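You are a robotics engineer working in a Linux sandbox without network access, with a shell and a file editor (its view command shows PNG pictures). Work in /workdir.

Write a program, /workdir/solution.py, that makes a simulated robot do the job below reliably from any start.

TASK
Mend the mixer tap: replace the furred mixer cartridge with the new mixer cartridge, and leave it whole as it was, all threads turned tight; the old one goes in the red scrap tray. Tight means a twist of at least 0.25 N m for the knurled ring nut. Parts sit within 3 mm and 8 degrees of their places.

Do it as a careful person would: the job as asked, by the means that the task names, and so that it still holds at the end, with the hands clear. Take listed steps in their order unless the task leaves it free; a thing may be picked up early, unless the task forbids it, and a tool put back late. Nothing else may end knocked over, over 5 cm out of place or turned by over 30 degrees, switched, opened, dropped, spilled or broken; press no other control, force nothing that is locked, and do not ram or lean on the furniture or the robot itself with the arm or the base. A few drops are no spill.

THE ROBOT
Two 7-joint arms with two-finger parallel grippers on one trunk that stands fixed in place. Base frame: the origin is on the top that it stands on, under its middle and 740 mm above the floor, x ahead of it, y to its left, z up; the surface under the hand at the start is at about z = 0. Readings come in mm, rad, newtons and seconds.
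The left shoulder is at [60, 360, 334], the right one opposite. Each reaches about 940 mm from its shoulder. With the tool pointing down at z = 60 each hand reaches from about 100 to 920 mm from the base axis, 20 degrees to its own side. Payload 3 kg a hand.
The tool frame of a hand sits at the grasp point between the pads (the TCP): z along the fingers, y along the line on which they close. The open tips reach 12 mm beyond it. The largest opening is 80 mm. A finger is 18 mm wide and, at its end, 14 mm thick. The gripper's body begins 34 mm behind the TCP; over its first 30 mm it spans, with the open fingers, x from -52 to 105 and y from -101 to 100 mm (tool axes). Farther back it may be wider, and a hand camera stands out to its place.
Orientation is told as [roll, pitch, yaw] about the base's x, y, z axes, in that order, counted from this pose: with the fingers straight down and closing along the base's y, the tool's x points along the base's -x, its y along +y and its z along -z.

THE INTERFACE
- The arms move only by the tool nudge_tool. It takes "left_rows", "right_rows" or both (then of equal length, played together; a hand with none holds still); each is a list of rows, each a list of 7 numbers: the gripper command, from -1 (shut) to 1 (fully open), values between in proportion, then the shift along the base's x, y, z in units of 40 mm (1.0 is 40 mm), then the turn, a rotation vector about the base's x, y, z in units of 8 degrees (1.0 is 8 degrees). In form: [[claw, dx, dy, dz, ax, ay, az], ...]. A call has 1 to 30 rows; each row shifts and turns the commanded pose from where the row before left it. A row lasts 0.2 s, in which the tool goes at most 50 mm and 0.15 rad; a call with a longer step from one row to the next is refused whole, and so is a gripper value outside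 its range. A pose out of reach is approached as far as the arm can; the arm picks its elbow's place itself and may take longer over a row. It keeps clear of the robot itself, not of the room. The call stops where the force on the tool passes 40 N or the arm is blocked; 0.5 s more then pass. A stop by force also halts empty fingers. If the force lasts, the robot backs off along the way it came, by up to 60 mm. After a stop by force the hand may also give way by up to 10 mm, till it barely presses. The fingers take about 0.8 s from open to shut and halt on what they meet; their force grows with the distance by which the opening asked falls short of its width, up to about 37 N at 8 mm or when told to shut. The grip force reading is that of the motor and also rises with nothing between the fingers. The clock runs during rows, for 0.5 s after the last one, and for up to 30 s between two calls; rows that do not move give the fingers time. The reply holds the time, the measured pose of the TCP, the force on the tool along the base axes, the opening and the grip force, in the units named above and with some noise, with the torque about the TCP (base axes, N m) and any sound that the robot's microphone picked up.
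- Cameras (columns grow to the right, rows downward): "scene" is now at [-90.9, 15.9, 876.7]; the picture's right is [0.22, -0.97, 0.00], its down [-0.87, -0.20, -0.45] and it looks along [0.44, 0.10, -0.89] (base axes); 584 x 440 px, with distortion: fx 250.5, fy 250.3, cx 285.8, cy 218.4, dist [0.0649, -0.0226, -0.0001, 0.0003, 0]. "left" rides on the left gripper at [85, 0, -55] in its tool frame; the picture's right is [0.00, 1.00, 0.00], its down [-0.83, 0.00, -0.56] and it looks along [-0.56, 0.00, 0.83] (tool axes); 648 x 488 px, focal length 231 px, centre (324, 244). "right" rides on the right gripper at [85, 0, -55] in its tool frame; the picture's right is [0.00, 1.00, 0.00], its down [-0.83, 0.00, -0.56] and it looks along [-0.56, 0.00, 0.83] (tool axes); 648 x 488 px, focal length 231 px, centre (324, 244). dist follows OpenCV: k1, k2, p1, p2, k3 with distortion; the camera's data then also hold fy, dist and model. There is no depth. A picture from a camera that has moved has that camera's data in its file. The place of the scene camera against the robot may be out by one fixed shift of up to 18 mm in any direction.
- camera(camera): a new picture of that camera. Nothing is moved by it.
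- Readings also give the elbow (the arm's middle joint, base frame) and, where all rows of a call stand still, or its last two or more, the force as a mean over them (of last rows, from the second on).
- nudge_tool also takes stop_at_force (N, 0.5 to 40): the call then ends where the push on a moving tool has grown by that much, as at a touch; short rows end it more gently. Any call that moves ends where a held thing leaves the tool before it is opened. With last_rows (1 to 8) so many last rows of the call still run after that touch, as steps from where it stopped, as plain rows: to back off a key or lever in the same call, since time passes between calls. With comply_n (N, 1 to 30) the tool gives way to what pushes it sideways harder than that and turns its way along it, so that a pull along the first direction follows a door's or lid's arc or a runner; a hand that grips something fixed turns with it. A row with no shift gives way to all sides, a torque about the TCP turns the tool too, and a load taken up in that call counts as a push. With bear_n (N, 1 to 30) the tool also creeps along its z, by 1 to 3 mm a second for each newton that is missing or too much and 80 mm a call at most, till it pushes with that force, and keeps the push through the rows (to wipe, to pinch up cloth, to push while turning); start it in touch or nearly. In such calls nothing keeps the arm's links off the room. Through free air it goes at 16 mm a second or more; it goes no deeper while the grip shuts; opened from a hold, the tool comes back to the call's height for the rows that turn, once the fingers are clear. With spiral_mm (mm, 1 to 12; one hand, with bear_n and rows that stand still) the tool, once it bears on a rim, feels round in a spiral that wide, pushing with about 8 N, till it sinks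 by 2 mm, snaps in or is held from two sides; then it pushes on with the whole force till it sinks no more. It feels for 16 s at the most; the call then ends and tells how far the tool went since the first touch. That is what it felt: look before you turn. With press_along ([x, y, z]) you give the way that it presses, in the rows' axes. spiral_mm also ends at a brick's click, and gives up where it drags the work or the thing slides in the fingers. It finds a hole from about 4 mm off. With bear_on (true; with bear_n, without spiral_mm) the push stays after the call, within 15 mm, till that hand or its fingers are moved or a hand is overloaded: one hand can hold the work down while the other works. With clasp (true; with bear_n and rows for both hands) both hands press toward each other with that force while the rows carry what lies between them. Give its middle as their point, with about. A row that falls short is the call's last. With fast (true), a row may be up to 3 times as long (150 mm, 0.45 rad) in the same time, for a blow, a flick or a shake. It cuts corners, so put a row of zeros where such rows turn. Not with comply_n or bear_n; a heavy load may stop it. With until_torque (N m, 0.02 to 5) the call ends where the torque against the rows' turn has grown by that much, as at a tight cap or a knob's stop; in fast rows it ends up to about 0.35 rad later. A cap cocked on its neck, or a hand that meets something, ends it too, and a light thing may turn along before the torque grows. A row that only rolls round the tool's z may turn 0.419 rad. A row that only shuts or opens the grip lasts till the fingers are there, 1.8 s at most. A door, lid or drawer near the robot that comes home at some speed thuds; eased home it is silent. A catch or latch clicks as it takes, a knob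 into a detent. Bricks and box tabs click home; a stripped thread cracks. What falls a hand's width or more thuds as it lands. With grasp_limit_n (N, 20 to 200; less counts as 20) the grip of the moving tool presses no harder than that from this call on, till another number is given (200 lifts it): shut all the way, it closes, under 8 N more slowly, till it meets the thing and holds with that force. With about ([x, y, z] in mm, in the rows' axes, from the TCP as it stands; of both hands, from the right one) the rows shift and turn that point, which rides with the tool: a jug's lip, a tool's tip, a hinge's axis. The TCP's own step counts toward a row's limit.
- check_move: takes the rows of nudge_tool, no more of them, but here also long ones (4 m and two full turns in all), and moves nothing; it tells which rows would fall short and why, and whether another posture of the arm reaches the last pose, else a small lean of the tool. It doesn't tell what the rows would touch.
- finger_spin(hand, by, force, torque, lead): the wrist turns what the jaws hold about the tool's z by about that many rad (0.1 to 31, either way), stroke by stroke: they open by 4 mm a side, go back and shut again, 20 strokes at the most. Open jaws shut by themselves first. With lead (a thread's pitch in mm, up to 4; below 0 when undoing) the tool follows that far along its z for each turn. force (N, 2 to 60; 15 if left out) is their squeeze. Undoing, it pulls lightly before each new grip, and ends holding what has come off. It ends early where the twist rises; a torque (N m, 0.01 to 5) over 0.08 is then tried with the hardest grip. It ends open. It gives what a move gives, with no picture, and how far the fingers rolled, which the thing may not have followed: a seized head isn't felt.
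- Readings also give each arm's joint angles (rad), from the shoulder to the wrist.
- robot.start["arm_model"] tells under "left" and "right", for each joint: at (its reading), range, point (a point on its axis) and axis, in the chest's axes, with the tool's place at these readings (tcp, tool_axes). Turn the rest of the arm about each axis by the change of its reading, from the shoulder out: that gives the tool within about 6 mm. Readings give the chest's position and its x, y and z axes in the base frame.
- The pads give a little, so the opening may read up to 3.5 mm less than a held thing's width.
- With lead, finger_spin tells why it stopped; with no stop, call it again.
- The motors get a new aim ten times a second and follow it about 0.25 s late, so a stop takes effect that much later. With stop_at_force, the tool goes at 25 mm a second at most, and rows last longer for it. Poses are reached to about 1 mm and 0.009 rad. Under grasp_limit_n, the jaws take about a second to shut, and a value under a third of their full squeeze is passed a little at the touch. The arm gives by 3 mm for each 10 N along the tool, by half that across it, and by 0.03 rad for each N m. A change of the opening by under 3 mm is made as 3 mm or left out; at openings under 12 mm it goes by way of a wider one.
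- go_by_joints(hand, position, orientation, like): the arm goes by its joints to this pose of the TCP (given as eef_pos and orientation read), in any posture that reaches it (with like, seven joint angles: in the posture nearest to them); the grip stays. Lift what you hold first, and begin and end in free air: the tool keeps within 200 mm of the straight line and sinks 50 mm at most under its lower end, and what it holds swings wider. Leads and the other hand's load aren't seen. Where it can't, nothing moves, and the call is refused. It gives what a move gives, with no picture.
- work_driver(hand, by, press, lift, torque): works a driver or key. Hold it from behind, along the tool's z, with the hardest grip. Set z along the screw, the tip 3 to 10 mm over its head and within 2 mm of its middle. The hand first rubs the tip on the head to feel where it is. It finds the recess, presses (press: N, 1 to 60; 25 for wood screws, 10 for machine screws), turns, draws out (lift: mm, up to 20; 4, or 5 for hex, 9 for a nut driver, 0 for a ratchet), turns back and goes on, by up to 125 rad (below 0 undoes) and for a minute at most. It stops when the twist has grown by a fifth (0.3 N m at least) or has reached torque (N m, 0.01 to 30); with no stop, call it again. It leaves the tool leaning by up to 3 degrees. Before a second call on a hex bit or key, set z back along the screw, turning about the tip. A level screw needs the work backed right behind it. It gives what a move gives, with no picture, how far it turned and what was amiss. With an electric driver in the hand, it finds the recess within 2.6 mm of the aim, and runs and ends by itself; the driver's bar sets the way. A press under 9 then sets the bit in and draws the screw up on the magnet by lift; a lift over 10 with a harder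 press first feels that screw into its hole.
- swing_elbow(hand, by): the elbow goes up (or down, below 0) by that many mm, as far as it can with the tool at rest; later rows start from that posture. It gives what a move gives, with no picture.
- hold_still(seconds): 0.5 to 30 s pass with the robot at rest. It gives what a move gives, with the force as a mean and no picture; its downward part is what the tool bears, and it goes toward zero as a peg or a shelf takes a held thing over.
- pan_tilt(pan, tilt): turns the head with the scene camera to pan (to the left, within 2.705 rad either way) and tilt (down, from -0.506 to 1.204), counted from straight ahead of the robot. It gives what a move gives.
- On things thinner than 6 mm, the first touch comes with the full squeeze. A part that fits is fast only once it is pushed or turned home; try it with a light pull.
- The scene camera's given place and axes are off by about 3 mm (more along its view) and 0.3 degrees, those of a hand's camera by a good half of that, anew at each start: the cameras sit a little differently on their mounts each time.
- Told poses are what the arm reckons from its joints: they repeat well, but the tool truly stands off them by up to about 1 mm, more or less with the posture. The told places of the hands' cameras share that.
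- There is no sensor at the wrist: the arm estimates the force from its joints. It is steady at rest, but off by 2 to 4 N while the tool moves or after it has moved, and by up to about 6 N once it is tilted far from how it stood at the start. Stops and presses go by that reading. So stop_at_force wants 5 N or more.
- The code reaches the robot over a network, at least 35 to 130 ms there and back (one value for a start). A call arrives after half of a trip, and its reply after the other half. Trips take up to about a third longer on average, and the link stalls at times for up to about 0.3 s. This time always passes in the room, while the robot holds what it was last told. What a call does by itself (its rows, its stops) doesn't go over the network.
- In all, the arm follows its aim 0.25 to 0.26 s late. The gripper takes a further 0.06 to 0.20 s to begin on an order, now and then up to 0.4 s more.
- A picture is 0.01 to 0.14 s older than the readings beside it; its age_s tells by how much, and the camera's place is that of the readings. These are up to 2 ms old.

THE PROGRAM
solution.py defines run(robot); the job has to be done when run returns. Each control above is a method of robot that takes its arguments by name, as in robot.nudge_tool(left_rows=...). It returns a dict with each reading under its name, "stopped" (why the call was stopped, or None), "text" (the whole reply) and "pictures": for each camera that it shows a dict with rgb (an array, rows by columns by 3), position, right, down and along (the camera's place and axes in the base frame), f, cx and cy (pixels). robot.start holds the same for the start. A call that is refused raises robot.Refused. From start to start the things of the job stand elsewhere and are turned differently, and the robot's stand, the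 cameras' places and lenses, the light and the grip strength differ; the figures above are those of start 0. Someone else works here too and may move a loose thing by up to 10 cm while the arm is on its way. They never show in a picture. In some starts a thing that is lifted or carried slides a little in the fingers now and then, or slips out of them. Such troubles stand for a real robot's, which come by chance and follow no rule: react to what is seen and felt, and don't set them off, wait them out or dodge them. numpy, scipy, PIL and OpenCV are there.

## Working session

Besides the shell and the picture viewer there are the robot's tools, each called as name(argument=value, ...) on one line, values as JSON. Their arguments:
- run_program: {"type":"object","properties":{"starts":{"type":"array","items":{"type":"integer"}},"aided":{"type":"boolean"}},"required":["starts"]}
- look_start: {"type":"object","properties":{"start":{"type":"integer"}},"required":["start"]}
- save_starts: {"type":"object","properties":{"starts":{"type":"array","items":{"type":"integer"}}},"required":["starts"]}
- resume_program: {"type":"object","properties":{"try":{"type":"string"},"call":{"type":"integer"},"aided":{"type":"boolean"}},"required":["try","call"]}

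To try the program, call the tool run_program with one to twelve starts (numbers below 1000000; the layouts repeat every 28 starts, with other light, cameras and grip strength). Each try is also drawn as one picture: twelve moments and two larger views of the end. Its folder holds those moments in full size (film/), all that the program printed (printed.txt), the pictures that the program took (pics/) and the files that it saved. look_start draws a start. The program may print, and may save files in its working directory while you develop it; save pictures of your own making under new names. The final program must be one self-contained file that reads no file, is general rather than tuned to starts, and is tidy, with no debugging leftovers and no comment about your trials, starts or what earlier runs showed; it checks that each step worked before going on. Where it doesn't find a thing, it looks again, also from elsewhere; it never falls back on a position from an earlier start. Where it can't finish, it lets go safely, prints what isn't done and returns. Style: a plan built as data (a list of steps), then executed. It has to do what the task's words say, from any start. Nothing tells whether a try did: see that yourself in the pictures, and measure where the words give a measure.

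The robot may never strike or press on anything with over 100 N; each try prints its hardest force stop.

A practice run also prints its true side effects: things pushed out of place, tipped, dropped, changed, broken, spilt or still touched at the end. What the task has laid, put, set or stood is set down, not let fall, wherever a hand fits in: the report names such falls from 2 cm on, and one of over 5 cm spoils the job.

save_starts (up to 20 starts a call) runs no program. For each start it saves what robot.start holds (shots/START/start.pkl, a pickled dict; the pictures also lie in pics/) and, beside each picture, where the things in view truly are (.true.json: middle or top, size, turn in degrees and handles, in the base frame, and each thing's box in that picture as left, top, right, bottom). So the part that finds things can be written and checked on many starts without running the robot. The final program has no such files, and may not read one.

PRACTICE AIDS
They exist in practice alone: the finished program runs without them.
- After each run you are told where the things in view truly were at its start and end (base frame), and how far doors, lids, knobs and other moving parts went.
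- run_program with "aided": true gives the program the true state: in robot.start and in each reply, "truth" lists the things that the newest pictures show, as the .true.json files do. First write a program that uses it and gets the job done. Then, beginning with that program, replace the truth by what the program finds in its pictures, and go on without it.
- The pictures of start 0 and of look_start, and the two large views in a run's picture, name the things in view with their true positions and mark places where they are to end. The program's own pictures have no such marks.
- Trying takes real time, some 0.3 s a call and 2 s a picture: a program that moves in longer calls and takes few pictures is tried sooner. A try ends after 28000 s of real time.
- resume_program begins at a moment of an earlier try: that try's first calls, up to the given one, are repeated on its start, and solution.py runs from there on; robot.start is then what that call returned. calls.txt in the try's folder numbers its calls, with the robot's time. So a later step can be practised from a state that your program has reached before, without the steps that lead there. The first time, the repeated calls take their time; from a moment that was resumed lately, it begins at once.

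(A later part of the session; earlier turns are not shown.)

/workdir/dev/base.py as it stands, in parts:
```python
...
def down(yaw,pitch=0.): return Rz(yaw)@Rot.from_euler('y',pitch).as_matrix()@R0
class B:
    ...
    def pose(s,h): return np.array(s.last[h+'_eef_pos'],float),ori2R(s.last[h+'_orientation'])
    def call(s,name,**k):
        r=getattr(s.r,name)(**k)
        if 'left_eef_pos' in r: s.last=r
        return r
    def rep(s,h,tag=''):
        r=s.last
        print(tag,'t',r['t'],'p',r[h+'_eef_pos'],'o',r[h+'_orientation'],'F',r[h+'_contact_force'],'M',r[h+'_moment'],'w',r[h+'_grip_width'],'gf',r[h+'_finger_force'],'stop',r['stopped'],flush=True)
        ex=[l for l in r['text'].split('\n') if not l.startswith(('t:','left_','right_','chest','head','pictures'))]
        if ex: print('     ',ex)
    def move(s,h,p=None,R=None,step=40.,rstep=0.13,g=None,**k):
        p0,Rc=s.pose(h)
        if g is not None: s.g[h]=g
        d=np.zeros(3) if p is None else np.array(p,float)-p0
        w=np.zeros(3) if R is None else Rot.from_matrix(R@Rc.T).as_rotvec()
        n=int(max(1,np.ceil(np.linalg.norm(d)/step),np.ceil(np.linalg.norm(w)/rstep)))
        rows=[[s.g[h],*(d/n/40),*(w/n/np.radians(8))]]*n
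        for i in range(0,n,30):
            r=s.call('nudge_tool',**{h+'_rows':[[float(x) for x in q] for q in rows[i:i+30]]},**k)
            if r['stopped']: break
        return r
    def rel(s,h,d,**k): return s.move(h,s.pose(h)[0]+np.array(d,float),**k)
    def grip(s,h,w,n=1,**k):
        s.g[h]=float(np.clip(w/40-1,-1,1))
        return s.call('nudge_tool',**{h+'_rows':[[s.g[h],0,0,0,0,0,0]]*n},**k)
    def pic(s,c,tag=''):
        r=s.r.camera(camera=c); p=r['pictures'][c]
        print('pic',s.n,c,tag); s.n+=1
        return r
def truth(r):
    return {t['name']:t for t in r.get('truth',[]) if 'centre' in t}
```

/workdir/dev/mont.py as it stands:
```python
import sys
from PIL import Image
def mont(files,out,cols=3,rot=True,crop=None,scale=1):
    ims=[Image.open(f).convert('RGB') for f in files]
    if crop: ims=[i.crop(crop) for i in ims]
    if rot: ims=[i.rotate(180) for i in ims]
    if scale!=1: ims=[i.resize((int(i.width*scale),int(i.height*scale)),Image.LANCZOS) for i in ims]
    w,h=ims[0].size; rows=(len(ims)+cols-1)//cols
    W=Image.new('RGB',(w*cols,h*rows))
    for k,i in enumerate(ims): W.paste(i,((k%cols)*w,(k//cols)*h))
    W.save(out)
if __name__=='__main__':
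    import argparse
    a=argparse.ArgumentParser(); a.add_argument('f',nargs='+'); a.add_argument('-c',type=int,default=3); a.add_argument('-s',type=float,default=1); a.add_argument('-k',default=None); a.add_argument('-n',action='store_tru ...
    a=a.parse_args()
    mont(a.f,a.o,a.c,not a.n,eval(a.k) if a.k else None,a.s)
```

run_program(starts=[9], aided=true)

```text
start 9: the program ran to its end; ended at 29 s after 33 calls; force stops 0; side effects: none; picture: runs/005_start9/film.png
truly, at the start (base frame, mm): mixer tap middle [202.0, 72.0, 53.0], turned -109.0 degrees; new mixer cartridge middle [259.0, 291.0, 44.0], turned -79.0 degrees; tap lever middle [201.0, 73.0, 150.0], turned -109.0 degrees; chrome shroud middle [228.0, 64.0, 109.0], turned -109.0 degrees; red scrap tray top [268.0, -136.0, 4.0], turned -94.0 degrees; leaflet middle [467.0, 129.0, 133.0], turned -93.0 degrees; grey spares tray middle [261.0, 291.0, 6.0], turned -79.0 degrees
truly, at the end (base frame, mm): mixer tap middle [202.0, 72.0, 53.0], turned -109.0 degrees; new mixer cartridge middle [259.0, 291.0, 44.0], turned -79.0 degrees; stop ring middle [228.0, 64.0, 132.0], turned -109.0 degrees; tap lever middle [256.0, -101.0, 33.0], turned 95.0 degrees; knurled ring nut middle [228.0, 64.0, 108.0], turned -109.0 degrees; chrome shroud middle [228.0, 64.0, 109.0], turned -109.0 degrees; furred mixer cartridge middle [226.0, 64.0, 115.0], turned -109.0 degrees; red scrap tray top [265.0, -124.0, 4.0], turned -98.0 degrees; red scrap tray middle [265.0, -124.0, 15.0], turned -98.0 degrees; leaflet middle [467.0, 129.0, 133.0], turned -93.0 degrees; grey spares tray middle [261.0, 291.0, 6.0], turned -79.0 degrees
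67.0, 129.0, 133.0], 'size': [420.0, 193.0, 265.0], 'yaw': -93.0, 'tilt': 0, 'foot_top_z': [0.0, 265.0]}, {'name': 'purple face cloth', 'centre': [347.0, -433.0, 18.0], 'corners': [[436.0, -490.0, 3.0], [462.0, -379.0, 3.0], [203.0, -389.0, 4.0], [259.0, -503.0, 6.0]], 'top_z': 50.0, 'own_corners': [[353.0, -424.0, 3.0], [462.0, -379.0, 3.0], [301.0, -505.0, 3.0], [203.0, -389.0, 4.0]], 'lies_open': 0.34}, {'name': 'grey spares tray', 'centre': [261.0, 291.0, 6.0], 'size': [110.0, 110.0, 12.0], 'yaw': -79.0, 'tilt': 0, 'foot_top_z': [0.0, 12.0]}]
pic 6 right 
 t 28.2 p [227.6, 63.9, 174.5] o [0.002, -0.004, -0.33] F [0.6, 0.1, 1.0] M [0.03, -0.06, -0.15] w 79.8 gf 0.1 stop None
      ["right joints allow a turn about the tool's z of: [0.0, -5.934]"]
pic 7 right 
[{'name': 'mixer tap', 'centre': [202.0, 72.0, 53.0], 'size': [150.0, 185.0, 105.0], 'yaw': -109.0, 'tilt': 0, 'foot_top_z': [0.0, 105.0]}, {'name': 'new mixer cartridge', 'centre': [259.0, 291.0, 44.0], 'size': [35.0, 38.0, 79.0], 'yaw': -79.0, 'tilt': 0, 'foot_top_z': [4.0, 83.0]}, {'name': 'stop ring', 'centre': [228.0, 64.0, 132.0], 'size': [24.0, 24.0, 10.0], 'yaw': -109.0, 'tilt': 0, 'foot_top_z': [127.0, 137.0]}, {'name': 'tap lever', 'centre': [256.0, -101.0, 33.0], 'size': [48.0, 104.0, 36.0], 'yaw': 95.0, 'tilt': 91, 'foot_top_z': [0.0, 66.0]}, {'name': 'knurled ring nut', 'centre': [228.0, 64.0, 108.0], 'size': [49.0, 49.0, 18.0], 'yaw': -109.0, 'tilt': 0, 'foot_top_z': [99.0, 116.0]}, {'name': 'chrome shroud', 'centre': [228.0, 64.0, 109.0], 'size': [55.0, 55.0, 31.0], 'yaw': -109.0, 'tilt': 0, 'foot_top_z': [93.0, 124.0]}, {'name': 'furred mixer cartridge', 'centre': [226.0, 64.0, 115.0], 'size': [35.0, 38.0, 79.0], 'yaw': -109.0, 'tilt': 0, 'foot_top_z': [75.0, 154.0]}, {'name': 'red scrap tray', 'top':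 [265.0, -124.0, 4.0], 'size': [118.0, 118.0], 'yaw': -98.0}, {'name': 'red scrap tray', 'centre': [265.0, -124.0, 15.0], 'size': [130.0, 130.0, 30.0], 'yaw': -98.0, 'tilt': 0, 'foot_top_z': [0.0, 30.0]}, {'name': 'leaflet', 'centre': [467.0, 129.0, 133.0], 'size': [420.0, 193.0, 265.0], 'yaw': -93.0, 'tilt': 0, 'foot_top_z': [0.0, 265.0]}, {'name': 'grey spares tray', 'centre': [261.0, 291.0, 6.0], 'size': [110.0, 110.0, 12.0], 'yaw': -79.0, 'tilt': 0, 'foot_top_z': [0.0, 12.0]}]
 t 29.1 p [227.7, 63.7, 140.6] o [0.002, -0.004, -0.328] F [0.3, -0.5, 0.4] M [0.12, -0.13, -0.12] w 79.8 gf 0.0 stop None
      ["right joints allow a turn about the tool's z of: [0.0, -5.061]"]
pic 8 right
```

```bash
cd /workdir; grep -v '^\[{' runs/005_start9/printed.txt | grep -v 'allow a turn about the tool.s z of: [^"]*"\]$' | cut -c1-250; grep -n "sound\|heard" runs/005_start9/printed.txt | cut -c1-300; python3 dev/mont.py $(ls runs/005_start9/pics/*right.png | tail -9)
```

```text
 t 3.0 p [228.2, 64.2, 349.7] o [0.0, 0.0, -0.332] F [1.0, 0.1, -0.1] M [0.13, -0.12, -0.06] w 80.1 gf 0.0 stop None
[0.553, -0.351, 0.592, 2.334, 0.215, 1.112, 1.353]
 t 4.3 p [228.3, 63.8, 201.3] o [0.002, 0.002, -0.33] F [-0.5, -0.3, 0.5] M [0.06, -0.24, -0.03] w 80.1 gf 0.0 stop None
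pic 0 right 
 t 5.8 p [228.1, 63.9, 151.6] o [0.002, 0.002, -0.33] F [0.0, -0.1, 0.8] M [-0.07, -0.09, -0.03] w 80.1 gf 0.0 stop None
pic 1 right 
grip t 7.5 p [227.9, 63.7, 151.5] o [-0.005, -0.002, -0.33] F [0.1, -0.2, 0.5] M [-0.04, -0.07, -0.05] w 47.6 gf 36.2 stop None
pic 2 right 
still t 8.6 p [227.9, 63.7, 151.5] o [-0.005, -0.002, -0.33] F [0.0, -0.1, 0.7] M [-0.05, -0.06, -0.05] w 47.6 gf 36.2 stop None
pull t 9.4 p [228.0, 63.6, 153.0] o [-0.005, -0.002, -0.33] F [0.8, 1.1, -2.2] M [-0.11, 0.03, -0.07] w 47.6 gf 36.4 stop None
pull t 10.2 p [228.0, 63.7, 154.6] o [-0.005, -0.002, -0.33] F [-0.8, 0.5, -1.8] M [-0.03, -0.12, -0.1] w 47.6 gf 35.6 stop None
pull t 11.2 p [227.8, 63.7, 157.0] o [-0.005, -0.002, -0.328] F [-0.4, 0.3, -0.8] M [-0.07, -0.11, -0.11] w 47.6 gf 36.3 stop None
pull t 11.9 p [227.9, 63.7, 158.8] o [-0.007, -0.002, -0.33] F [-0.6, -0.5, -2.0] M [-0.16, -0.14, -0.17] w 47.6 gf 36.0 stop None
pull t 12.7 p [227.8, 63.7, 161.1] o [-0.005, -0.002, -0.33] F [0.9, -0.6, -1.0] M [0.02, -0.04, -0.14] w 47.6 gf 35.6 stop None
pull t 13.4 p [228.0, 63.8, 163.3] o [-0.005, -0.002, -0.33] F [-0.9, -0.8, -1.2] M [0.05, -0.14, -0.16] w 47.6 gf 35.8 stop None
pull t 14.2 p [227.8, 63.6, 165.2] o [-0.005, -0.002, -0.33] F [-0.7, 0.1, -2.1] M [0.03, -0.09, -0.17] w 47.6 gf 35.9 stop None
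pull t 15.0 p [227.7, 63.5, 167.4] o [-0.005, -0.002, -0.33] F [-0.3, 0.7, -0.5] M [-0.03, -0.2, -0.22] w 47.6 gf 36.1 stop None
up t 16.3 p [227.5, 64.3, 207.2] o [-0.007, -0.002, -0.328] F [-1.0, 0.9, -1.7] M [-0.03, -0.29, -0.13] w 47.6 gf 35.6 stop None
pic 3 right 
 t 19.2 p [231.1, -188.9, 208.4] o [0.002, 0.0, -0.337] F [0.7, 0.5, -0.7] M [0.0, -0.02, -0.12] w 47.6 gf 36.4 stop None
 t 20.0 p [231.5, -189.4, 205.5] o [0.002, 0.0, -0.337] F [0.0, 0.4, -1.1] M [-0.01, -0.09, -0.05] w 47.6 gf 36.4 stop None
pic 4 right 
touch t 22.0 p [233.5, -190.7, 199.6] o [-0.007, 0.005, -0.335] F [1.4, 0.0, -1.1] M [0.04, 0.0, 0.04] w 47.6 gf 36.2 stop None
 t 23.1 p [233.5, -190.7, 199.6] o [-0.007, 0.005, -0.335] F [0.3, 0.6, 1.0] M [-0.05, -0.12, 0.05] w 79.8 gf 0.0 stop None
      ["right joints allow a turn about the tool's z of: [1.745, -3.84]", 'heard: thud']
pic 5 right 
pic 6 right 
 t 28.2 p [227.6, 63.9, 174.5] o [0.002, -0.004, -0.33] F [0.6, 0.1, 1.0] M [0.03, -0.06, -0.15] w 79.8 gf 0.1 stop None
pic 7 right 
 t 29.1 p [227.7, 63.7, 140.6] o [0.002, -0.004, -0.328] F [0.3, -0.5, 0.4] M [0.12, -0.13, -0.12] w 79.8 gf 0.0 stop None
pic 8 right 
42:      ["right joints allow a turn about the tool's z of: [1.745, -3.84]", 'heard: thud']
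```

View /workdir/m0.png

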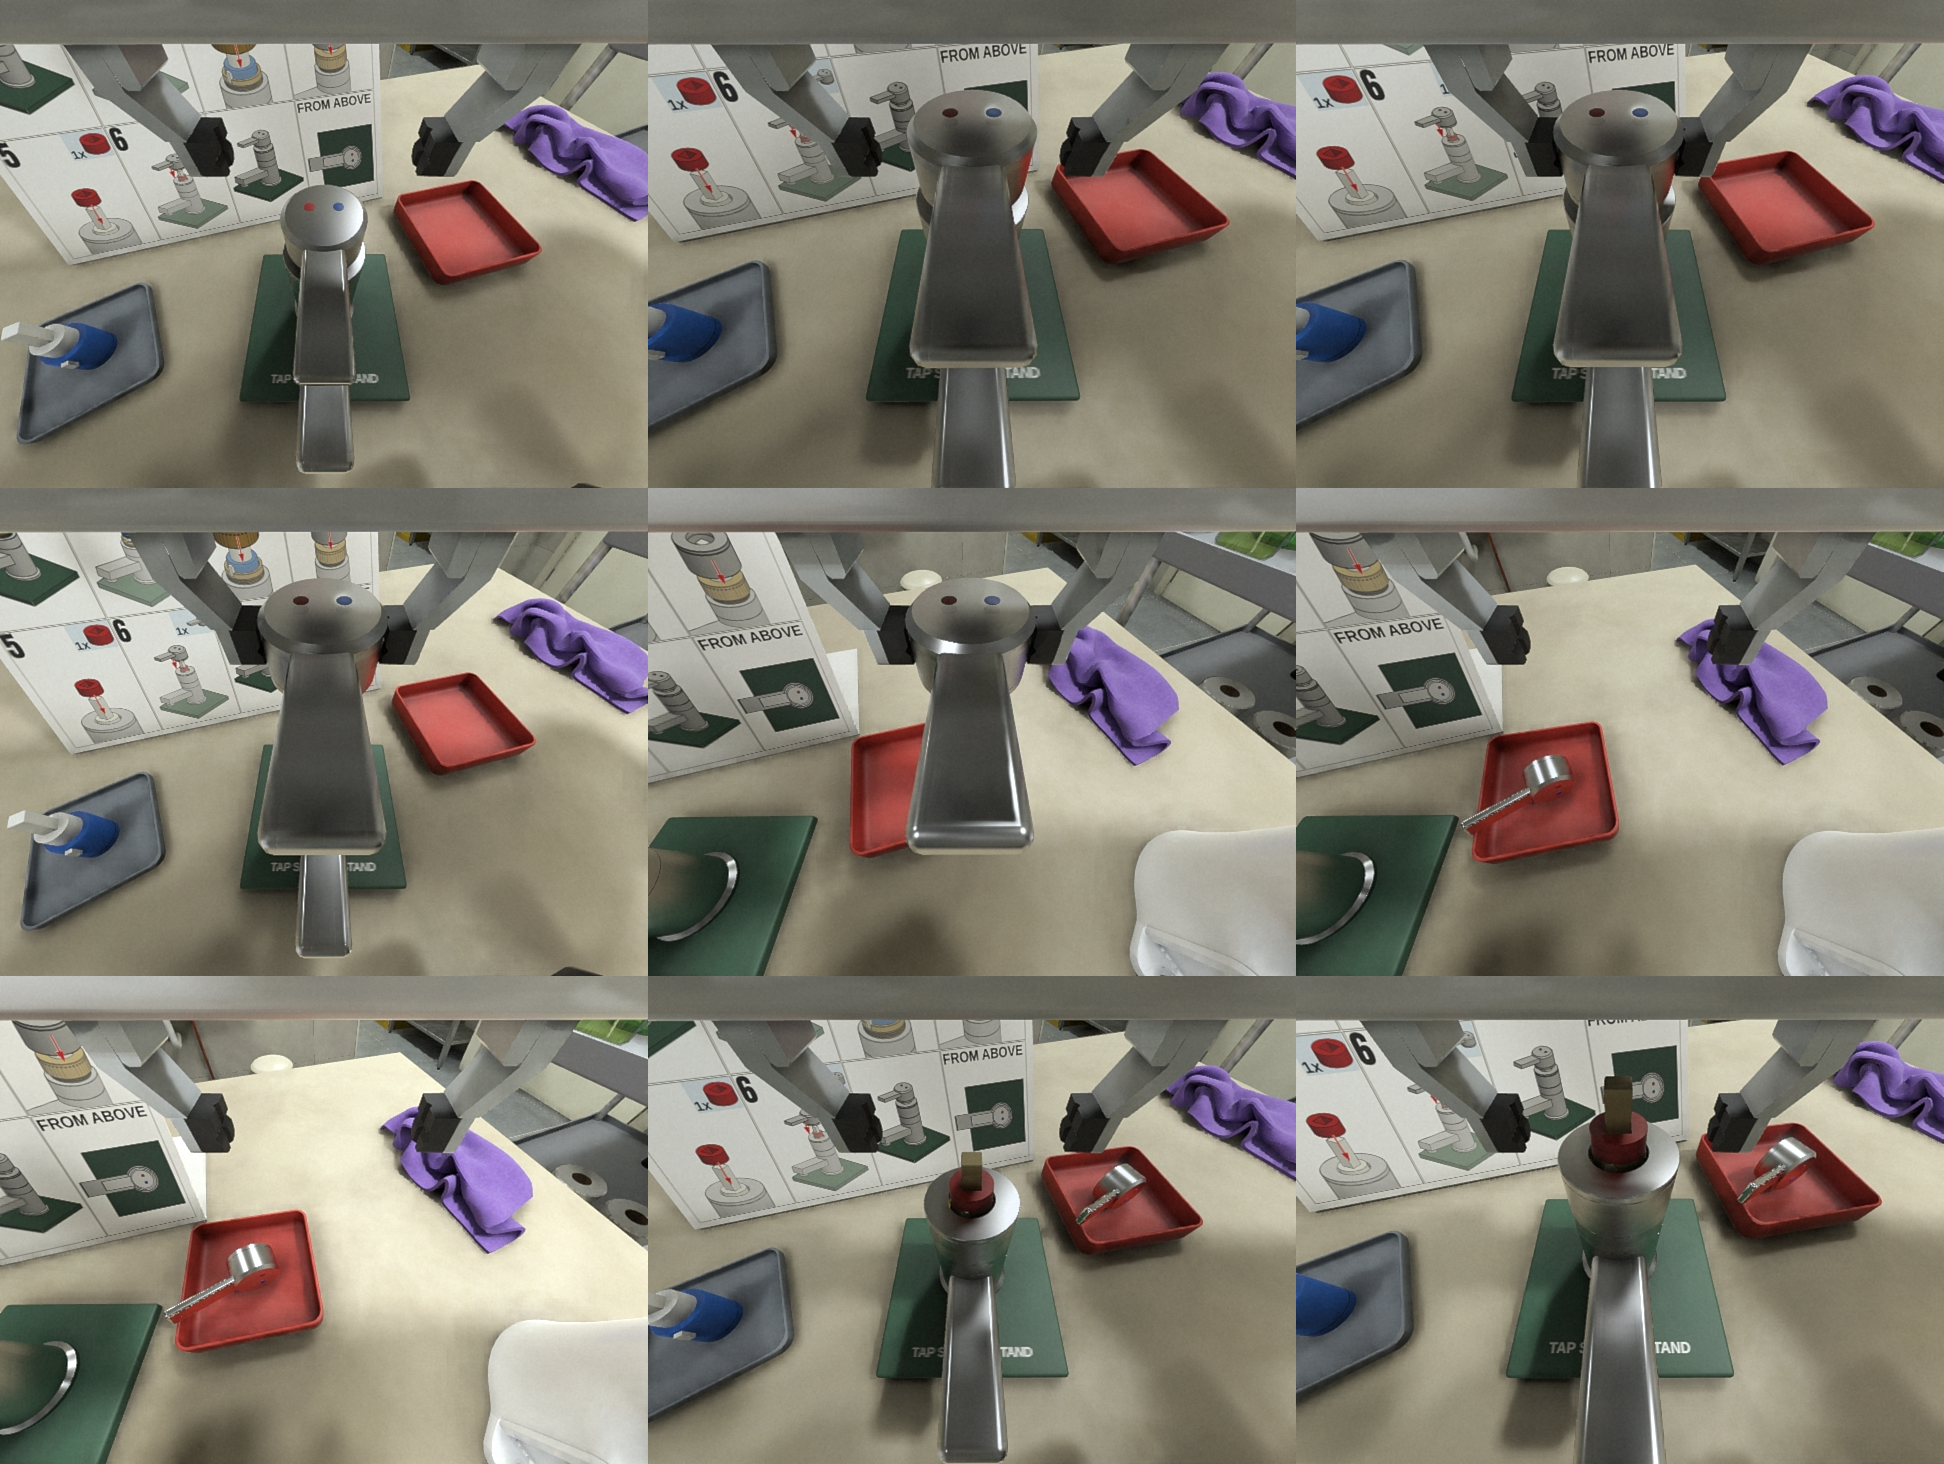

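```bash
cd /workdir; python3 - <<'E'
s=open('dev/base.py').read()
s=s.replace("""        ex=[l for l in r['text'].split('\\n') if not l.startswith(('t:','left_','right_','chest','head','pictures'))]""","""        ex=[l for l in r['text'].split('\\n') if not l.startswith(('t:','left_','right_','chest','head','pictures','left joints allow','right joints allow'))]""")
s=s.replace("""            if r['stopped']: break
        return r""","""            if r['stopped']: break
        if not r['stopped'] and p is not None and not k and np.linalg.norm(s.pose(h)[0]-p)>8:
            s.rep(h,'SHORT'); raise RuntimeError('short')
        return r""")
s+='''
def show(r,*names):
    for t in r.get('truth',[]):
        if 'centre' in t and any(n in t['name'] for n in names): print('   T',t['name'],t['centre'],t.get('size'),t.get('yaw'),t.get('tilt'),t.get('foot_top_z'))
'''
open('dev/base.py','w').write(s)
E
cat > dev/e3.py <<'E'
def run(robot):
    b=B(robot); T=truth(robot.start)
    h='right'
    c=np.array(T['chrome shroud']['centre']); yaw=np.radians(T['mixer tap']['yaw']+90)
    R=down(yaw)
    def take(z,name,n=4):
        b.move(h,[c[0],c[1],200],R)
        b.move(h,[c[0],c[1],z+15],R); b.move(h,[c[0],c[1],z],R,step=8); b.rep(h,name); b.pic(h)
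        b.grip(h,0); b.rep(h,'grip')
        for i in range(n):
            r=b.call('nudge_tool',right_rows=[[-1,0,0,2/40,0,0,0]]); b.rep(h,'pull')
            if r[h+'_contact_force'][2]<-20: raise RuntimeError('stuck')
        b.move(h,[c[0],c[1],210],R,step=10); b.rep(h,'up'); r=b.pic(h); show(r,name,'mixer tap')
    def park(P,name,z):
        b.move(h,[*P,210],R); b.move(h,[*P,z+12],R); b.rep(h); print(b.last['right_joint angles'])
        b.move(h,[*P,z-8],R,step=4,stop_at_force=6); b.rep(h,'touch')
        b.grip(h,80); b.rep(h); r=b.pic(h); show(r,name)
        b.move(h,[*P,210],R)
    b.move(h,[c[0],c[1],350],R)
    take(152,'lever',0); park([500,-280],'lever',20)
    take(137,'stop ring'); park([430,-280],'stop ring',12)
    take(114,'shroud',6); park([430,-190],'shroud',22)
    b.move(h,[c[0],c[1],200],R); b.move(h,[c[0],c[1],150],R); r=b.pic(h); show(r,'nut','furred')
    b.move(h,[c[0],c[1],121],R); r=b.pic(h); b.rep(h)
E
cat dev/base.py dev/e3.py > solution.py
```

```text
(no output)
```

run_program(starts=[9], aided=true)

```text
start 9: the program ran to its end; ended at 64 s after 55 calls; force stops 0; side effects: none; picture: runs/006_start9/film.png
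truly, at the start (base frame, mm): mixer tap middle [202.0, 72.0, 53.0], turned -109.0 degrees; new mixer cartridge middle [259.0, 291.0, 44.0], turned -79.0 degrees; tap lever middle [201.0, 73.0, 150.0], turned -109.0 degrees; chrome shroud middle [228.0, 64.0, 109.0], turned -109.0 degrees; red scrap tray top [268.0, -136.0, 4.0], turned -94.0 degrees; leaflet middle [467.0, 129.0, 133.0], turned -93.0 degrees; grey spares tray middle [261.0, 291.0, 6.0], turned -79.0 degrees
truly, at the end (base frame, mm): mixer tap middle [202.0, 72.0, 53.0], turned -109.0 degrees; new mixer cartridge middle [259.0, 291.0, 44.0], turned -79.0 degrees; tap lever middle [482.0, -267.0, 18.0], turned -126.0 degrees; knurled ring nut middle [228.0, 63.0, 108.0], turned -109.0 degrees; chrome shroud middle [430.0, -189.0, 16.0], turned -109.0 degrees; furred mixer cartridge middle [227.0, 64.0, 115.0], turned -109.0 degrees; red scrap tray top [268.0, -136.0, 4.0], turned -94.0 degrees; red scrap tray middle [268.0, -136.0, 15.0], turned -94.0 degrees; leaflet middle [467.0, 129.0, 133.0], turned -93.0 degrees; grey spares tray middle [261.0, 291.0, 6.0], turned -79.0 degrees
7, 0.0, -0.335] F [-2.3, -3.2, 15.7] M [-0.05, -0.31, -0.05] w 80.1 gf 0.0 stop None
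pic 6 right 
grip t 44.4 p [228.9, 63.9, 119.5] o [0.005, -0.005, -0.328] F [-2.6, -8.0, 19.0] M [0.02, -0.15, -0.13] w 54.6 gf 35.7 stop None
      ['heard: pop']
pull t 45.2 p [228.9, 63.8, 119.5] o [0.005, -0.005, -0.328] F [-2.1, -6.0, 12.8] M [0.04, -0.18, -0.11] w 54.6 gf 35.8 stop None
pull t 46.0 p [228.8, 63.8, 119.6] o [0.003, -0.005, -0.328] F [-1.0, -3.8, 6.7] M [0.07, -0.18, -0.11] w 54.6 gf 36.3 stop None
pull t 46.7 p [228.7, 63.8, 119.7] o [0.003, -0.004, -0.328] F [-0.7, -1.1, 0.9] M [0.07, -0.18, -0.13] w 54.6 gf 35.8 stop None
pull t 47.5 p [228.5, 63.6, 121.4] o [0.003, -0.004, -0.328] F [-0.2, -0.6, -1.3] M [-0.05, -0.15, -0.17] w 54.6 gf 36.0 stop None
pull t 48.3 p [228.5, 63.6, 123.5] o [0.003, -0.004, -0.328] F [0.1, 0.3, -0.8] M [-0.1, -0.13, -0.2] w 54.6 gf 35.1 stop None
pull t 49.1 p [228.5, 63.3, 125.2] o [0.003, -0.004, -0.328] F [-0.1, -0.5, 0.0] M [-0.01, -0.14, -0.18] w 54.6 gf 36.5 stop None
up t 51.4 p [227.1, 64.9, 210.6] o [0.002, 0.005, -0.335] F [0.5, 1.4, -0.6] M [-0.04, -0.05, -0.17] w 54.6 gf 35.6 stop None
pic 7 right 
   T mixer tap [202.0, 72.0, 53.0] [150.0, 185.0, 105.0] -109.0 0 [0.0, 105.0]
   T chrome shroud [227.0, 65.0, 200.0] [55.0, 55.0, 31.0] -109.0 1 [184.0, 216.0]
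 t 55.4 p [429.5, -189.7, 33.3] o [-0.002, -0.002, -0.331] F [0.1, 0.1, 0.6] M [0.06, -0.2, -0.05] w 54.6 gf 35.9 stop None
[0.229, 0.332, 0.138, 2.656, -0.3, 0.164, 0.986]
touch t 56.8 p [430.8, -189.5, 26.4] o [-0.001, -0.004, -0.33] F [-1.0, -0.1, 0.9] M [0.05, -0.23, -0.04] w 54.6 gf 35.5 stop stopped in row 4 (right hand): the force on the tool changed by as much as was asked; the commanded pose now lies on the row's line, as far along as the tool got
      ["stopped in row 4 (right hand): the force on the tool changed by as much as was asked; the commanded pose now lies on the row's line, as far along as the tool got"]
 t 57.9 p [430.8, -189.5, 26.3] o [-0.001, -0.004, -0.33] F [-0.9, 0.0, 0.3] M [0.02, -0.22, -0.05] w 79.8 gf 0.0 stop None
pic 8 right 
   T chrome shroud [430.0, -189.0, 16.0] [55.0, 55.0, 31.0] -109.0 0 [0.0, 31.0]
pic 9 right 
   T knurled ring nut [228.0, 63.0, 108.0] [49.0, 49.0, 18.0] -109.0 0 [99.0, 116.0]
   T furred mixer cartridge [227.0, 64.0, 115.0] [35.0, 38.0, 79.0] -109.0 0 [75.0, 154.0]
pic 10 right 
 t 64.0 p [227.8, 64.0, 121.5] o [0.0, 0.002, -0.331] F [0.2, 1.6, 0.5] M [-0.16, -0.18, -0.04] w 79.8 gf 0.0 stop None
```

```bash
cd /workdir; head -48 runs/006_start9/printed.txt | cut -c1-200;  python3 dev/mont.py $(ls runs/006_start9/pics/*right.png | tail -9) -k "(124,188,524,488)" -s 1.5
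```

```text
lever t 6.0 p [228.1, 64.4, 151.7] o [-0.002, 0.002, -0.332] F [0.4, 1.2, 0.0] M [-0.18, -0.04, -0.05] w 80.1 gf 0.1 stop None
pic 0 right 
grip t 7.8 p [227.9, 63.9, 151.6] o [-0.004, 0.002, -0.332] F [0.6, 0.5, -0.3] M [-0.14, 0.01, -0.04] w 47.6 gf 36.3 stop None
up t 9.6 p [228.0, 64.6, 209.9] o [0.002, -0.005, -0.331] F [0.3, 0.6, -2.4] M [-0.12, -0.07, -0.13] w 47.6 gf 35.8 stop None
pic 1 right 
   T mixer tap [202.0, 72.0, 53.0] [150.0, 185.0, 105.0] -109.0 0 [0.0, 105.0]
   T tap lever [202.0, 74.0, 208.0] [48.0, 104.0, 36.0] -109.0 3 [188.0, 228.0]
 t 14.1 p [499.7, -279.9, 31.6] o [0.0, 0.005, -0.337] F [1.4, 0.9, -2.0] M [0.08, 0.04, -0.05] w 47.6 gf 35.9 stop None
[0.119, 0.387, 0.045, 2.534, -0.066, 0.225, 0.564]
touch t 15.7 p [500.8, -279.8, 19.3] o [0.004, -0.004, -0.328] F [1.4, -1.1, 0.2] M [0.11, -0.07, -0.12] w 47.6 gf 36.2 stop stopped in row 5 (right hand): the force on the tool changed by as much as 
      ["stopped in row 5 (right hand): the force on the tool changed by as much as was asked; the commanded pose now lies on the row's line, as far along as the tool got"]
 t 16.9 p [500.7, -279.8, 19.3] o [0.004, -0.004, -0.33] F [1.2, -1.2, 0.0] M [0.16, -0.07, -0.13] w 79.8 gf 0.0 stop None
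pic 2 right 
   T tap lever [476.0, -271.0, 18.0] [48.0, 104.0, 36.0] -109.0 0 [0.0, 36.0]
stop ring t 23.4 p [227.3, 64.1, 136.1] o [0.0, -0.002, -0.333] F [0.5, 0.3, -0.8] M [-0.04, -0.12, 0.08] w 79.8 gf 0.0 stop None
pic 3 right 
grip t 24.8 p [227.3, 63.7, 137.2] o [-0.003, 0.007, -0.334] F [0.1, -0.8, 0.1] M [-0.03, 0.03, 0.06] w 22.9 gf 36.2 stop None
pull t 25.6 p [227.3, 63.6, 137.2] o [-0.002, 0.007, -0.334] F [1.5, 1.9, -5.9] M [-0.05, 0.02, 0.04] w 22.9 gf 36.1 stop None
pull t 26.3 p [227.3, 63.6, 137.6] o [-0.002, 0.007, -0.334] F [2.5, 3.4, -10.9] M [0.02, 0.01, 0.05] w 22.9 gf 35.0 stop None
pull t 27.1 p [227.3, 64.1, 143.3] o [0.0, 0.007, -0.333] F [0.7, -1.4, 0.3] M [0.08, -0.01, -0.13] w 22.6 gf 36.3 stop None
pull t 27.9 p [227.5, 64.0, 144.7] o [-0.002, 0.007, -0.333] F [0.8, 0.1, -0.3] M [0.01, -0.04, -0.17] w 22.6 gf 36.2 stop None
up t 29.8 p [227.7, 63.6, 210.3] o [0.0, -0.002, -0.333] F [0.2, 0.8, 0.4] M [-0.06, -0.03, -0.18] w 22.6 gf 35.4 stop None
pic 4 right 
   T mixer tap [202.0, 72.0, 53.0] [150.0, 185.0, 105.0] -109.0 0 [0.0, 105.0]
   T stop ring [228.0, 63.0, 205.0] [24.0, 24.0, 10.0] -109.0 0 [200.0, 210.0]
 t 34.0 p [432.4, -279.6, 28.1] o [0.008, -0.009, -0.332] F [-0.9, 0.3, 13.9] M [0.21, -0.37, 0.0] w 22.6 gf 36.3 stop None
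[0.145, 0.312, 0.038, 2.744, -0.106, 0.075, 0.621]
touch t 35.0 p [431.6, -279.5, 28.0] o [0.002, -0.002, -0.334] F [0.6, 0.8, 1.1] M [0.08, -0.11, -0.11] w 22.6 gf 35.5 stop stopped in row 2 (right hand): the force on the tool changed by as much as w
      ["stopped in row 2 (right hand): the force on the tool changed by as much as was asked; the commanded pose now lies on the row's line, as far along as the tool got"]
 t 36.2 p [431.6, -279.6, 28.0] o [0.002, -0.002, -0.334] F [0.4, -0.2, 0.5] M [0.13, -0.12, -0.13] w 80.1 gf 0.0 stop None
pic 5 right 
   T stop ring [432.0, -280.0, 5.0] [24.0, 24.0, 10.0] -109.0 0 [0.0, 10.0]
shroud t 42.4 p [229.0, 64.5, 119.5] o [0.007, 0.0, -0.335] F [-2.3, -3.2, 15.7] M [-0.05, -0.31, -0.05] w 80.1 gf 0.0 stop None
pic 6 right 
grip t 44.4 p [228.9, 63.9, 119.5] o [0.005, -0.005, -0.328] F [-2.6, -8.0, 19.0] M [0.02, -0.15, -0.13] w 54.6 gf 35.7 stop None
      ['heard: pop']
pull t 45.2 p [228.9, 63.8, 119.5] o [0.005, -0.005, -0.328] F [-2.1, -6.0, 12.8] M [0.04, -0.18, -0.11] w 54.6 gf 35.8 stop None
pull t 46.0 p [228.8, 63.8, 119.6] o [0.003, -0.005, -0.328] F [-1.0, -3.8, 6.7] M [0.07, -0.18, -0.11] w 54.6 gf 36.3 stop None
pull t 46.7 p [228.7, 63.8, 119.7] o [0.003, -0.004, -0.328] F [-0.7, -1.1, 0.9] M [0.07, -0.18, -0.13] w 54.6 gf 35.8 stop None
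pull t 47.5 p [228.5, 63.6, 121.4] o [0.003, -0.004, -0.328] F [-0.2, -0.6, -1.3] M [-0.05, -0.15, -0.17] w 54.6 gf 36.0 stop None
pull t 48.3 p [228.5, 63.6, 123.5] o [0.003, -0.004, -0.328] F [0.1, 0.3, -0.8] M [-0.1, -0.13, -0.2] w 54.6 gf 35.1 stop None
pull t 49.1 p [228.5, 63.3, 125.2] o [0.003, -0.004, -0.328] F [-0.1, -0.5, 0.0] M [-0.01, -0.14, -0.18] w 54.6 gf 36.5 stop None
up t 51.4 p [227.1, 64.9, 210.6] o [0.002, 0.005, -0.335] F [0.5, 1.4, -0.6] M [-0.04, -0.05, -0.17] w 54.6 gf 35.6 stop None
pic 7 right 
   T mixer tap [202.0, 72.0, 53.0] [150.0, 185.0, 105.0] -109.0 0 [0.0, 105.0]
   T chrome shroud [227.0, 65.0, 200.0] [55.0, 55.0, 31.0] -109.0 1 [184.0, 216.0]
 t 55.4 p [429.5, -189.7, 33.3] o [-0.002, -0.002, -0.331] F [0.1, 0.1, 0.6] M [0.06, -0.2, -0.05] w 54.6 gf 35.9 stop None
[0.229, 0.332, 0.138, 2.656, -0.3, 0.164, 0.986]
```

View /workdir/m0.png

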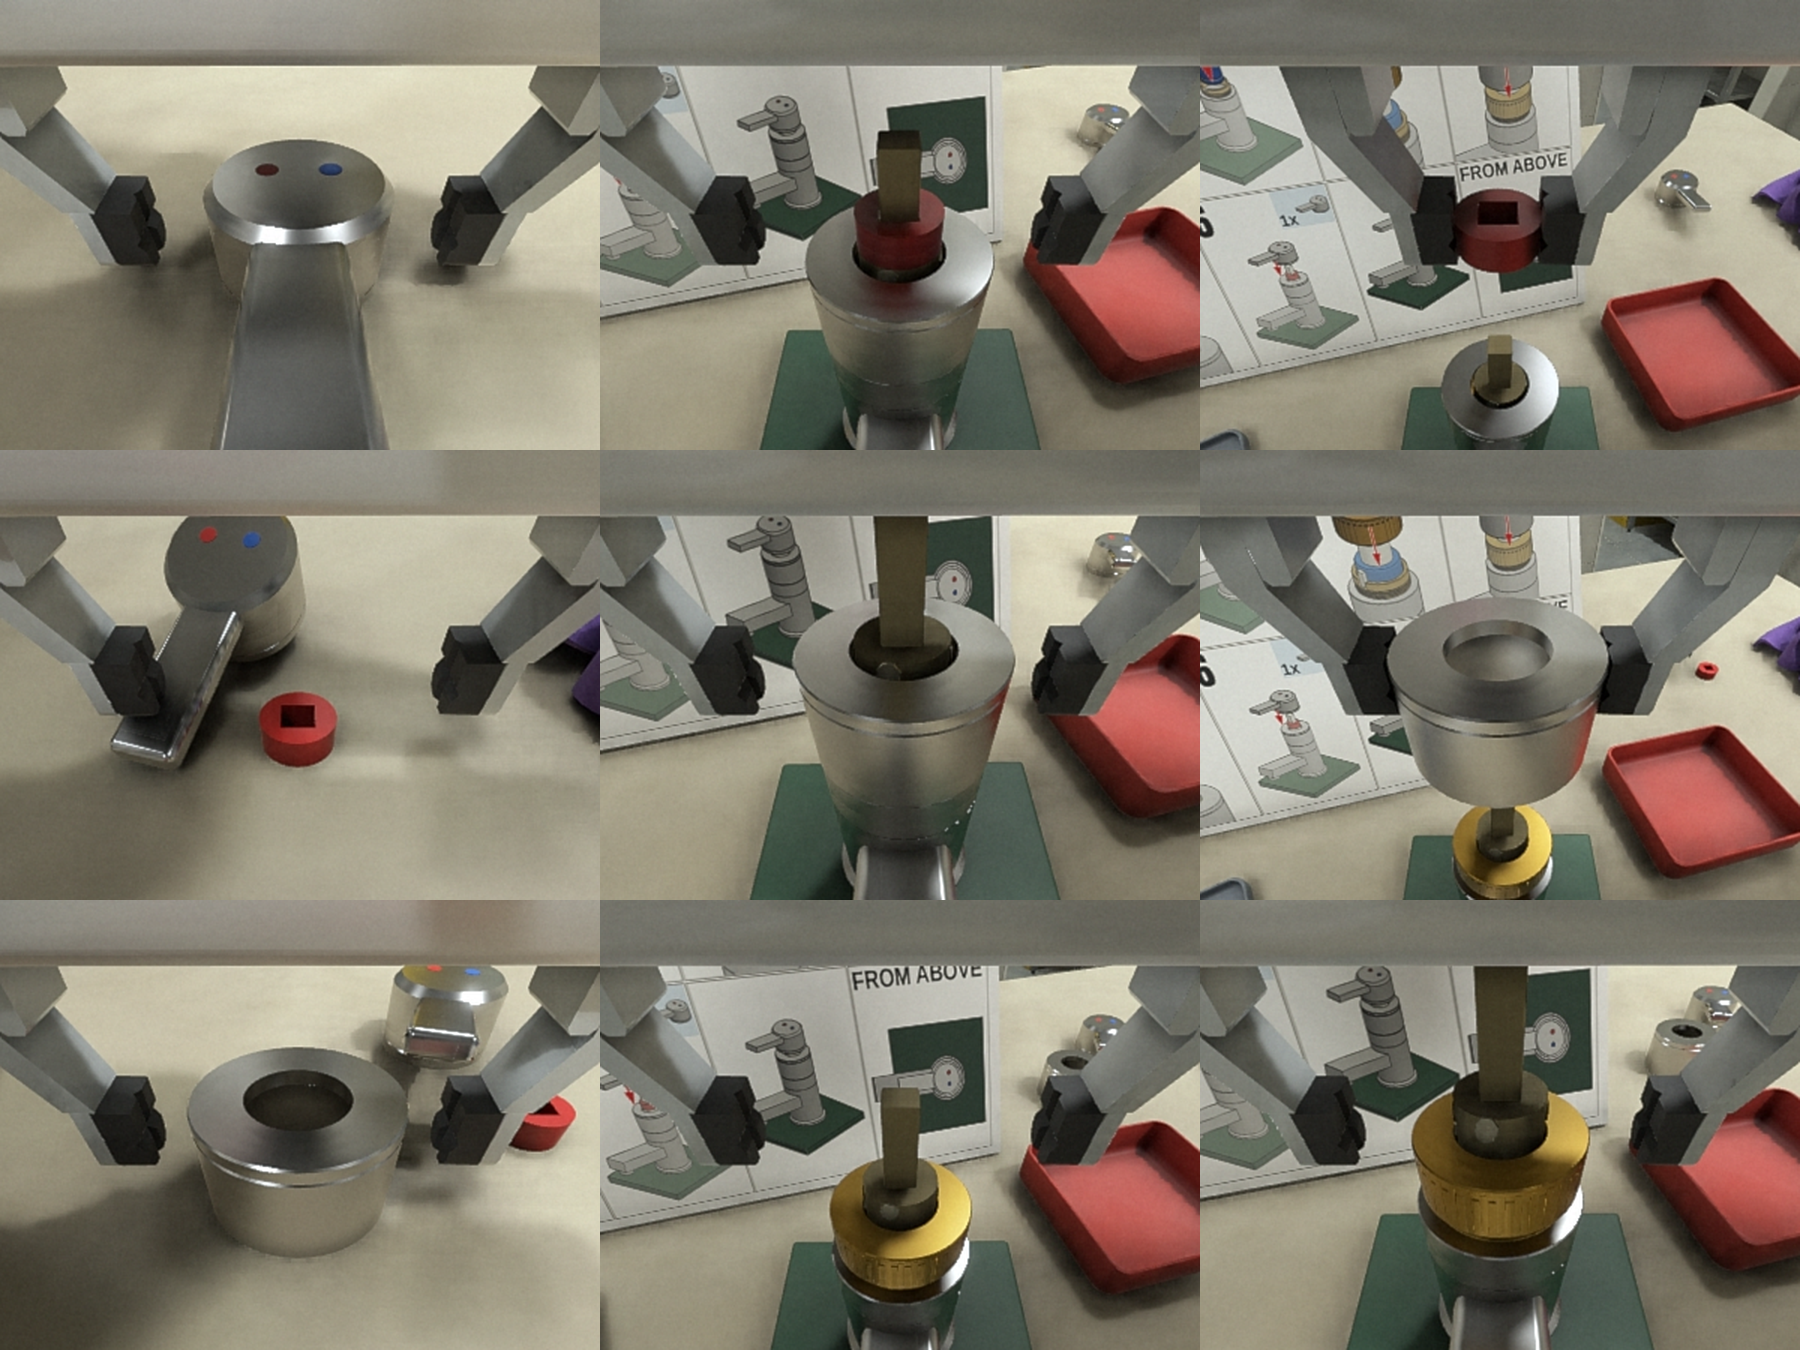

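```bash
cd /workdir; cat > dev/e4.py <<'E'
def run(robot):
    b=B(robot)
    h='right'
    c=np.array([228,63.8]); yaw=np.radians(-109+90)
    R=down(yaw)
    b.grip(h,0); b.rep(h,'grip')
    for i in range(8):
        r=b.call('finger_spin',hand=h,by=-3.0,force=30,lead=-2.0); b.rep(h,'spin'); r=b.pic(h); show(r,'nut','mixer tap')
        if b.last[h+'_grip_width']<50: break
E
cat dev/base.py dev/e4.py > solution.py
```

```text
(no output)
```

resume_program(try="006_start9", call=55, aided=true)

```text
start 9: the program ran to its end; ended at 226 s after 15 calls; force stops 0; side effects: mixer nut is still touched; picture: runs/007_start9/film.png
truly, at the start (base frame, mm): mixer tap middle [202.0, 72.0, 53.0], turned -109.0 degrees; new mixer cartridge middle [259.0, 291.0, 44.0], turned -79.0 degrees; tap lever middle [201.0, 73.0, 150.0], turned -109.0 degrees; chrome shroud middle [228.0, 64.0, 109.0], turned -109.0 degrees; red scrap tray top [268.0, -136.0, 4.0], turned -94.0 degrees; leaflet middle [467.0, 129.0, 133.0], turned -93.0 degrees; grey spares tray middle [261.0, 291.0, 6.0], turned -79.0 degrees
truly, at the end (base frame, mm): mixer tap middle [202.0, 72.0, 53.0], turned -109.0 degrees; new mixer cartridge middle [259.0, 291.0, 44.0], turned -79.0 degrees; stop ring middle [432.0, -280.0, 5.0], turned -109.0 degrees; tap lever middle [482.0, -267.0, 18.0], turned -126.0 degrees; knurled ring nut middle [228.0, 62.0, 117.0], turned 15.0 degrees; chrome shroud middle [430.0, -189.0, 16.0], turned -109.0 degrees; furred mixer cartridge middle [227.0, 63.0, 115.0], turned -109.0 degrees; red scrap tray top [268.0, -136.0, 4.0], turned -94.0 degrees; red scrap tray middle [268.0, -136.0, 15.0], turned -94.0 degrees; leaflet middle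 [467.0, 129.0, 133.0], turned -93.0 degrees; grey spares tray middle [261.0, 291.0, 6.0], turned -79.0 degrees
2.672] F [0.4, 0.7, -0.6] M [-0.07, -0.14, -0.1] w 73.1 gf 0.1 stop None
      ['fingers rolled: -3.002', 'strokes: 2']
pic 0 right 
   T mixer tap [202.0, 72.0, 53.0] [150.0, 185.0, 105.0] -109.0 0 [0.0, 105.0]
   T knurled ring nut [228.0, 63.0, 108.0] [49.0, 49.0, 18.0] 63.0 0 [100.0, 117.0]
spin t 98.2 p [227.9, 62.7, 123.0] o [-0.01, -0.002, -2.7] F [0.9, 0.5, 0.8] M [-0.04, 0.06, -0.21] w 72.3 gf 0.1 stop None
      ['fingers rolled: -3.002', 'strokes: 3']
pic 1 right 
   T mixer tap [202.0, 72.0, 53.0] [150.0, 185.0, 105.0] -109.0 0 [0.0, 105.0]
   T knurled ring nut [228.0, 63.0, 109.0] [49.0, 49.0, 18.0] -125.0 0 [100.0, 118.0]
spin t 118.2 p [228.0, 62.6, 123.5] o [-0.008, 0.007, -1.792] F [-0.5, -0.5, 1.6] M [0.1, -0.09, -0.17] w 73.3 gf 0.1 stop None
      ['fingers rolled: -3.002', 'strokes: 3']
pic 2 right 
   T mixer tap [202.0, 72.0, 53.0] [150.0, 185.0, 105.0] -109.0 0 [0.0, 105.0]
   T knurled ring nut [228.0, 63.0, 110.0] [49.0, 49.0, 18.0] 47.0 0 [101.0, 119.0]
spin t 147.6 p [228.2, 62.9, 124.1] o [-0.016, 0.002, -1.922] F [0.4, 0.5, 0.9] M [0.06, -0.17, -0.13] w 73.3 gf 0.0 stop None
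      ['fingers rolled: -3.002', 'strokes: 3']
pic 3 right 
   T mixer tap [202.0, 72.0, 53.0] [150.0, 185.0, 105.0] -109.0 0 [0.0, 105.0]
   T knurled ring nut [228.0, 63.0, 111.0] [49.0, 49.0, 18.0] -140.0 0 [102.0, 119.0]
spin t 177.8 p [228.3, 62.9, 124.3] o [-0.021, 0.0, -2.058] F [1.1, 1.7, -0.1] M [-0.1, 0.04, -0.04] w 73.3 gf 0.1 stop None
      ['fingers rolled: -3.002', 'strokes: 3']
pic 4 right 
   T mixer tap [202.0, 72.0, 53.0] [150.0, 185.0, 105.0] -109.0 0 [0.0, 105.0]
   T knurled ring nut [228.0, 63.0, 111.0] [49.0, 49.0, 18.0] 32.0 0 [103.0, 120.0]
spin t 197.3 p [228.3, 62.2, 124.9] o [-0.016, 0.012, -1.152] F [-0.4, 0.3, -0.4] M [-0.07, -0.15, -0.09] w 73.1 gf 0.1 stop None
      ['fingers rolled: -3.002', 'strokes: 2']
pic 5 right 
   T mixer tap [202.0, 72.0, 53.0] [150.0, 185.0, 105.0] -109.0 0 [0.0, 105.0]
   T knurled ring nut [228.0, 63.0, 112.0] [49.0, 49.0, 18.0] -156.0 0 [103.0, 121.0]
spin t 225.9 p [227.9, 62.4, 130.0] o [-0.012, 0.014, -1.29] F [0.1, -1.1, -0.8] M [0.18, -0.16, -0.24] w 48.1 gf 26.8 stop it has come off its thread and is still held
      ['fingers rolled: -3.002', 'strokes: 3', 'stopped: it has come off its thread and is still held']
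pic 6 right 
   T mixer tap [202.0, 72.0, 53.0] [150.0, 185.0, 105.0] -109.0 0 [0.0, 105.0]
   T knurled ring nut [228.0, 62.0, 117.0] [49.0, 49.0, 18.0] 15.0 0 [108.0, 126.0]
```

```bash
cd /workdir; tail -3 runs/007_start9/calls.txt; cat > dev/e5.py <<'E'
def run(robot):
    b=B(robot); b.g['right']=-1
    h='right'
    yaw=np.radians(-109+90)
    R=down(yaw)
    c=b.pose(h)[0][:2]
    b.rel(h,[0,0,60],step=10); b.rep(h,'up'); 
    b.move(h,[*c,200],R); r=b.pic(h); show(r,'nut','mixer tap','furred')
    P=[520,-140]
    b.move(h,[*P,200],R); b.move(h,[*P,35],R); b.rep(h)
    b.move(h,[*P,15],R,step=4,stop_at_force=6); b.rep(h,'touch')
    b.grip(h,80); b.rep(h); r=b.pic(h); show(r,'nut')
    b.move(h,[*P,200],R)
    c=np.array([228,63.])
    b.move(h,[*c,200],R); b.grip(h,40); b.move(h,[*c,142],R,step=10); b.pic(h)
    b.grip(h,0); b.rep(h,'grip')
    for i in range(8):
        r=b.call('nudge_tool',right_rows=[[-1,0,0,2/40,0,0,0]]); b.rep(h,'pull')
        if r[h+'_contact_force'][2]<-25: raise RuntimeError('stuck')
    b.move(h,[*c,200],R,step=10); b.rep(h,'up'); r=b.pic(h); show(r,'furred','mixer tap')
    P=[268,-126]
    b.move(h,[*P,200],R); b.move(h,[*P,85],R); b.rep(h); print(b.last['right_joint angles'])
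    b.move(h,[*P,62],R,step=4,stop_at_force=6); b.rep(h,'touch')
    b.grip(h,50); b.rep(h); r=b.pic(h); show(r,'furred')
    b.move(h,[*P,200],R)
    b.move(h,[*c,200],R); b.move(h,[*c,130],R); b.pic(h); b.move(h,[*c,130],down(yaw+1.0)); b.pic(h)
    b.move(h,[*c,130],down(yaw,0.5)); b.pic(h)
    b.move(h,[*c,200],R)
E
cat dev/base.py dev/e5.py > solution.py
```

```text
68 197.4 s camera
69 225.9 s finger_spin
70 225.9 s camera
```

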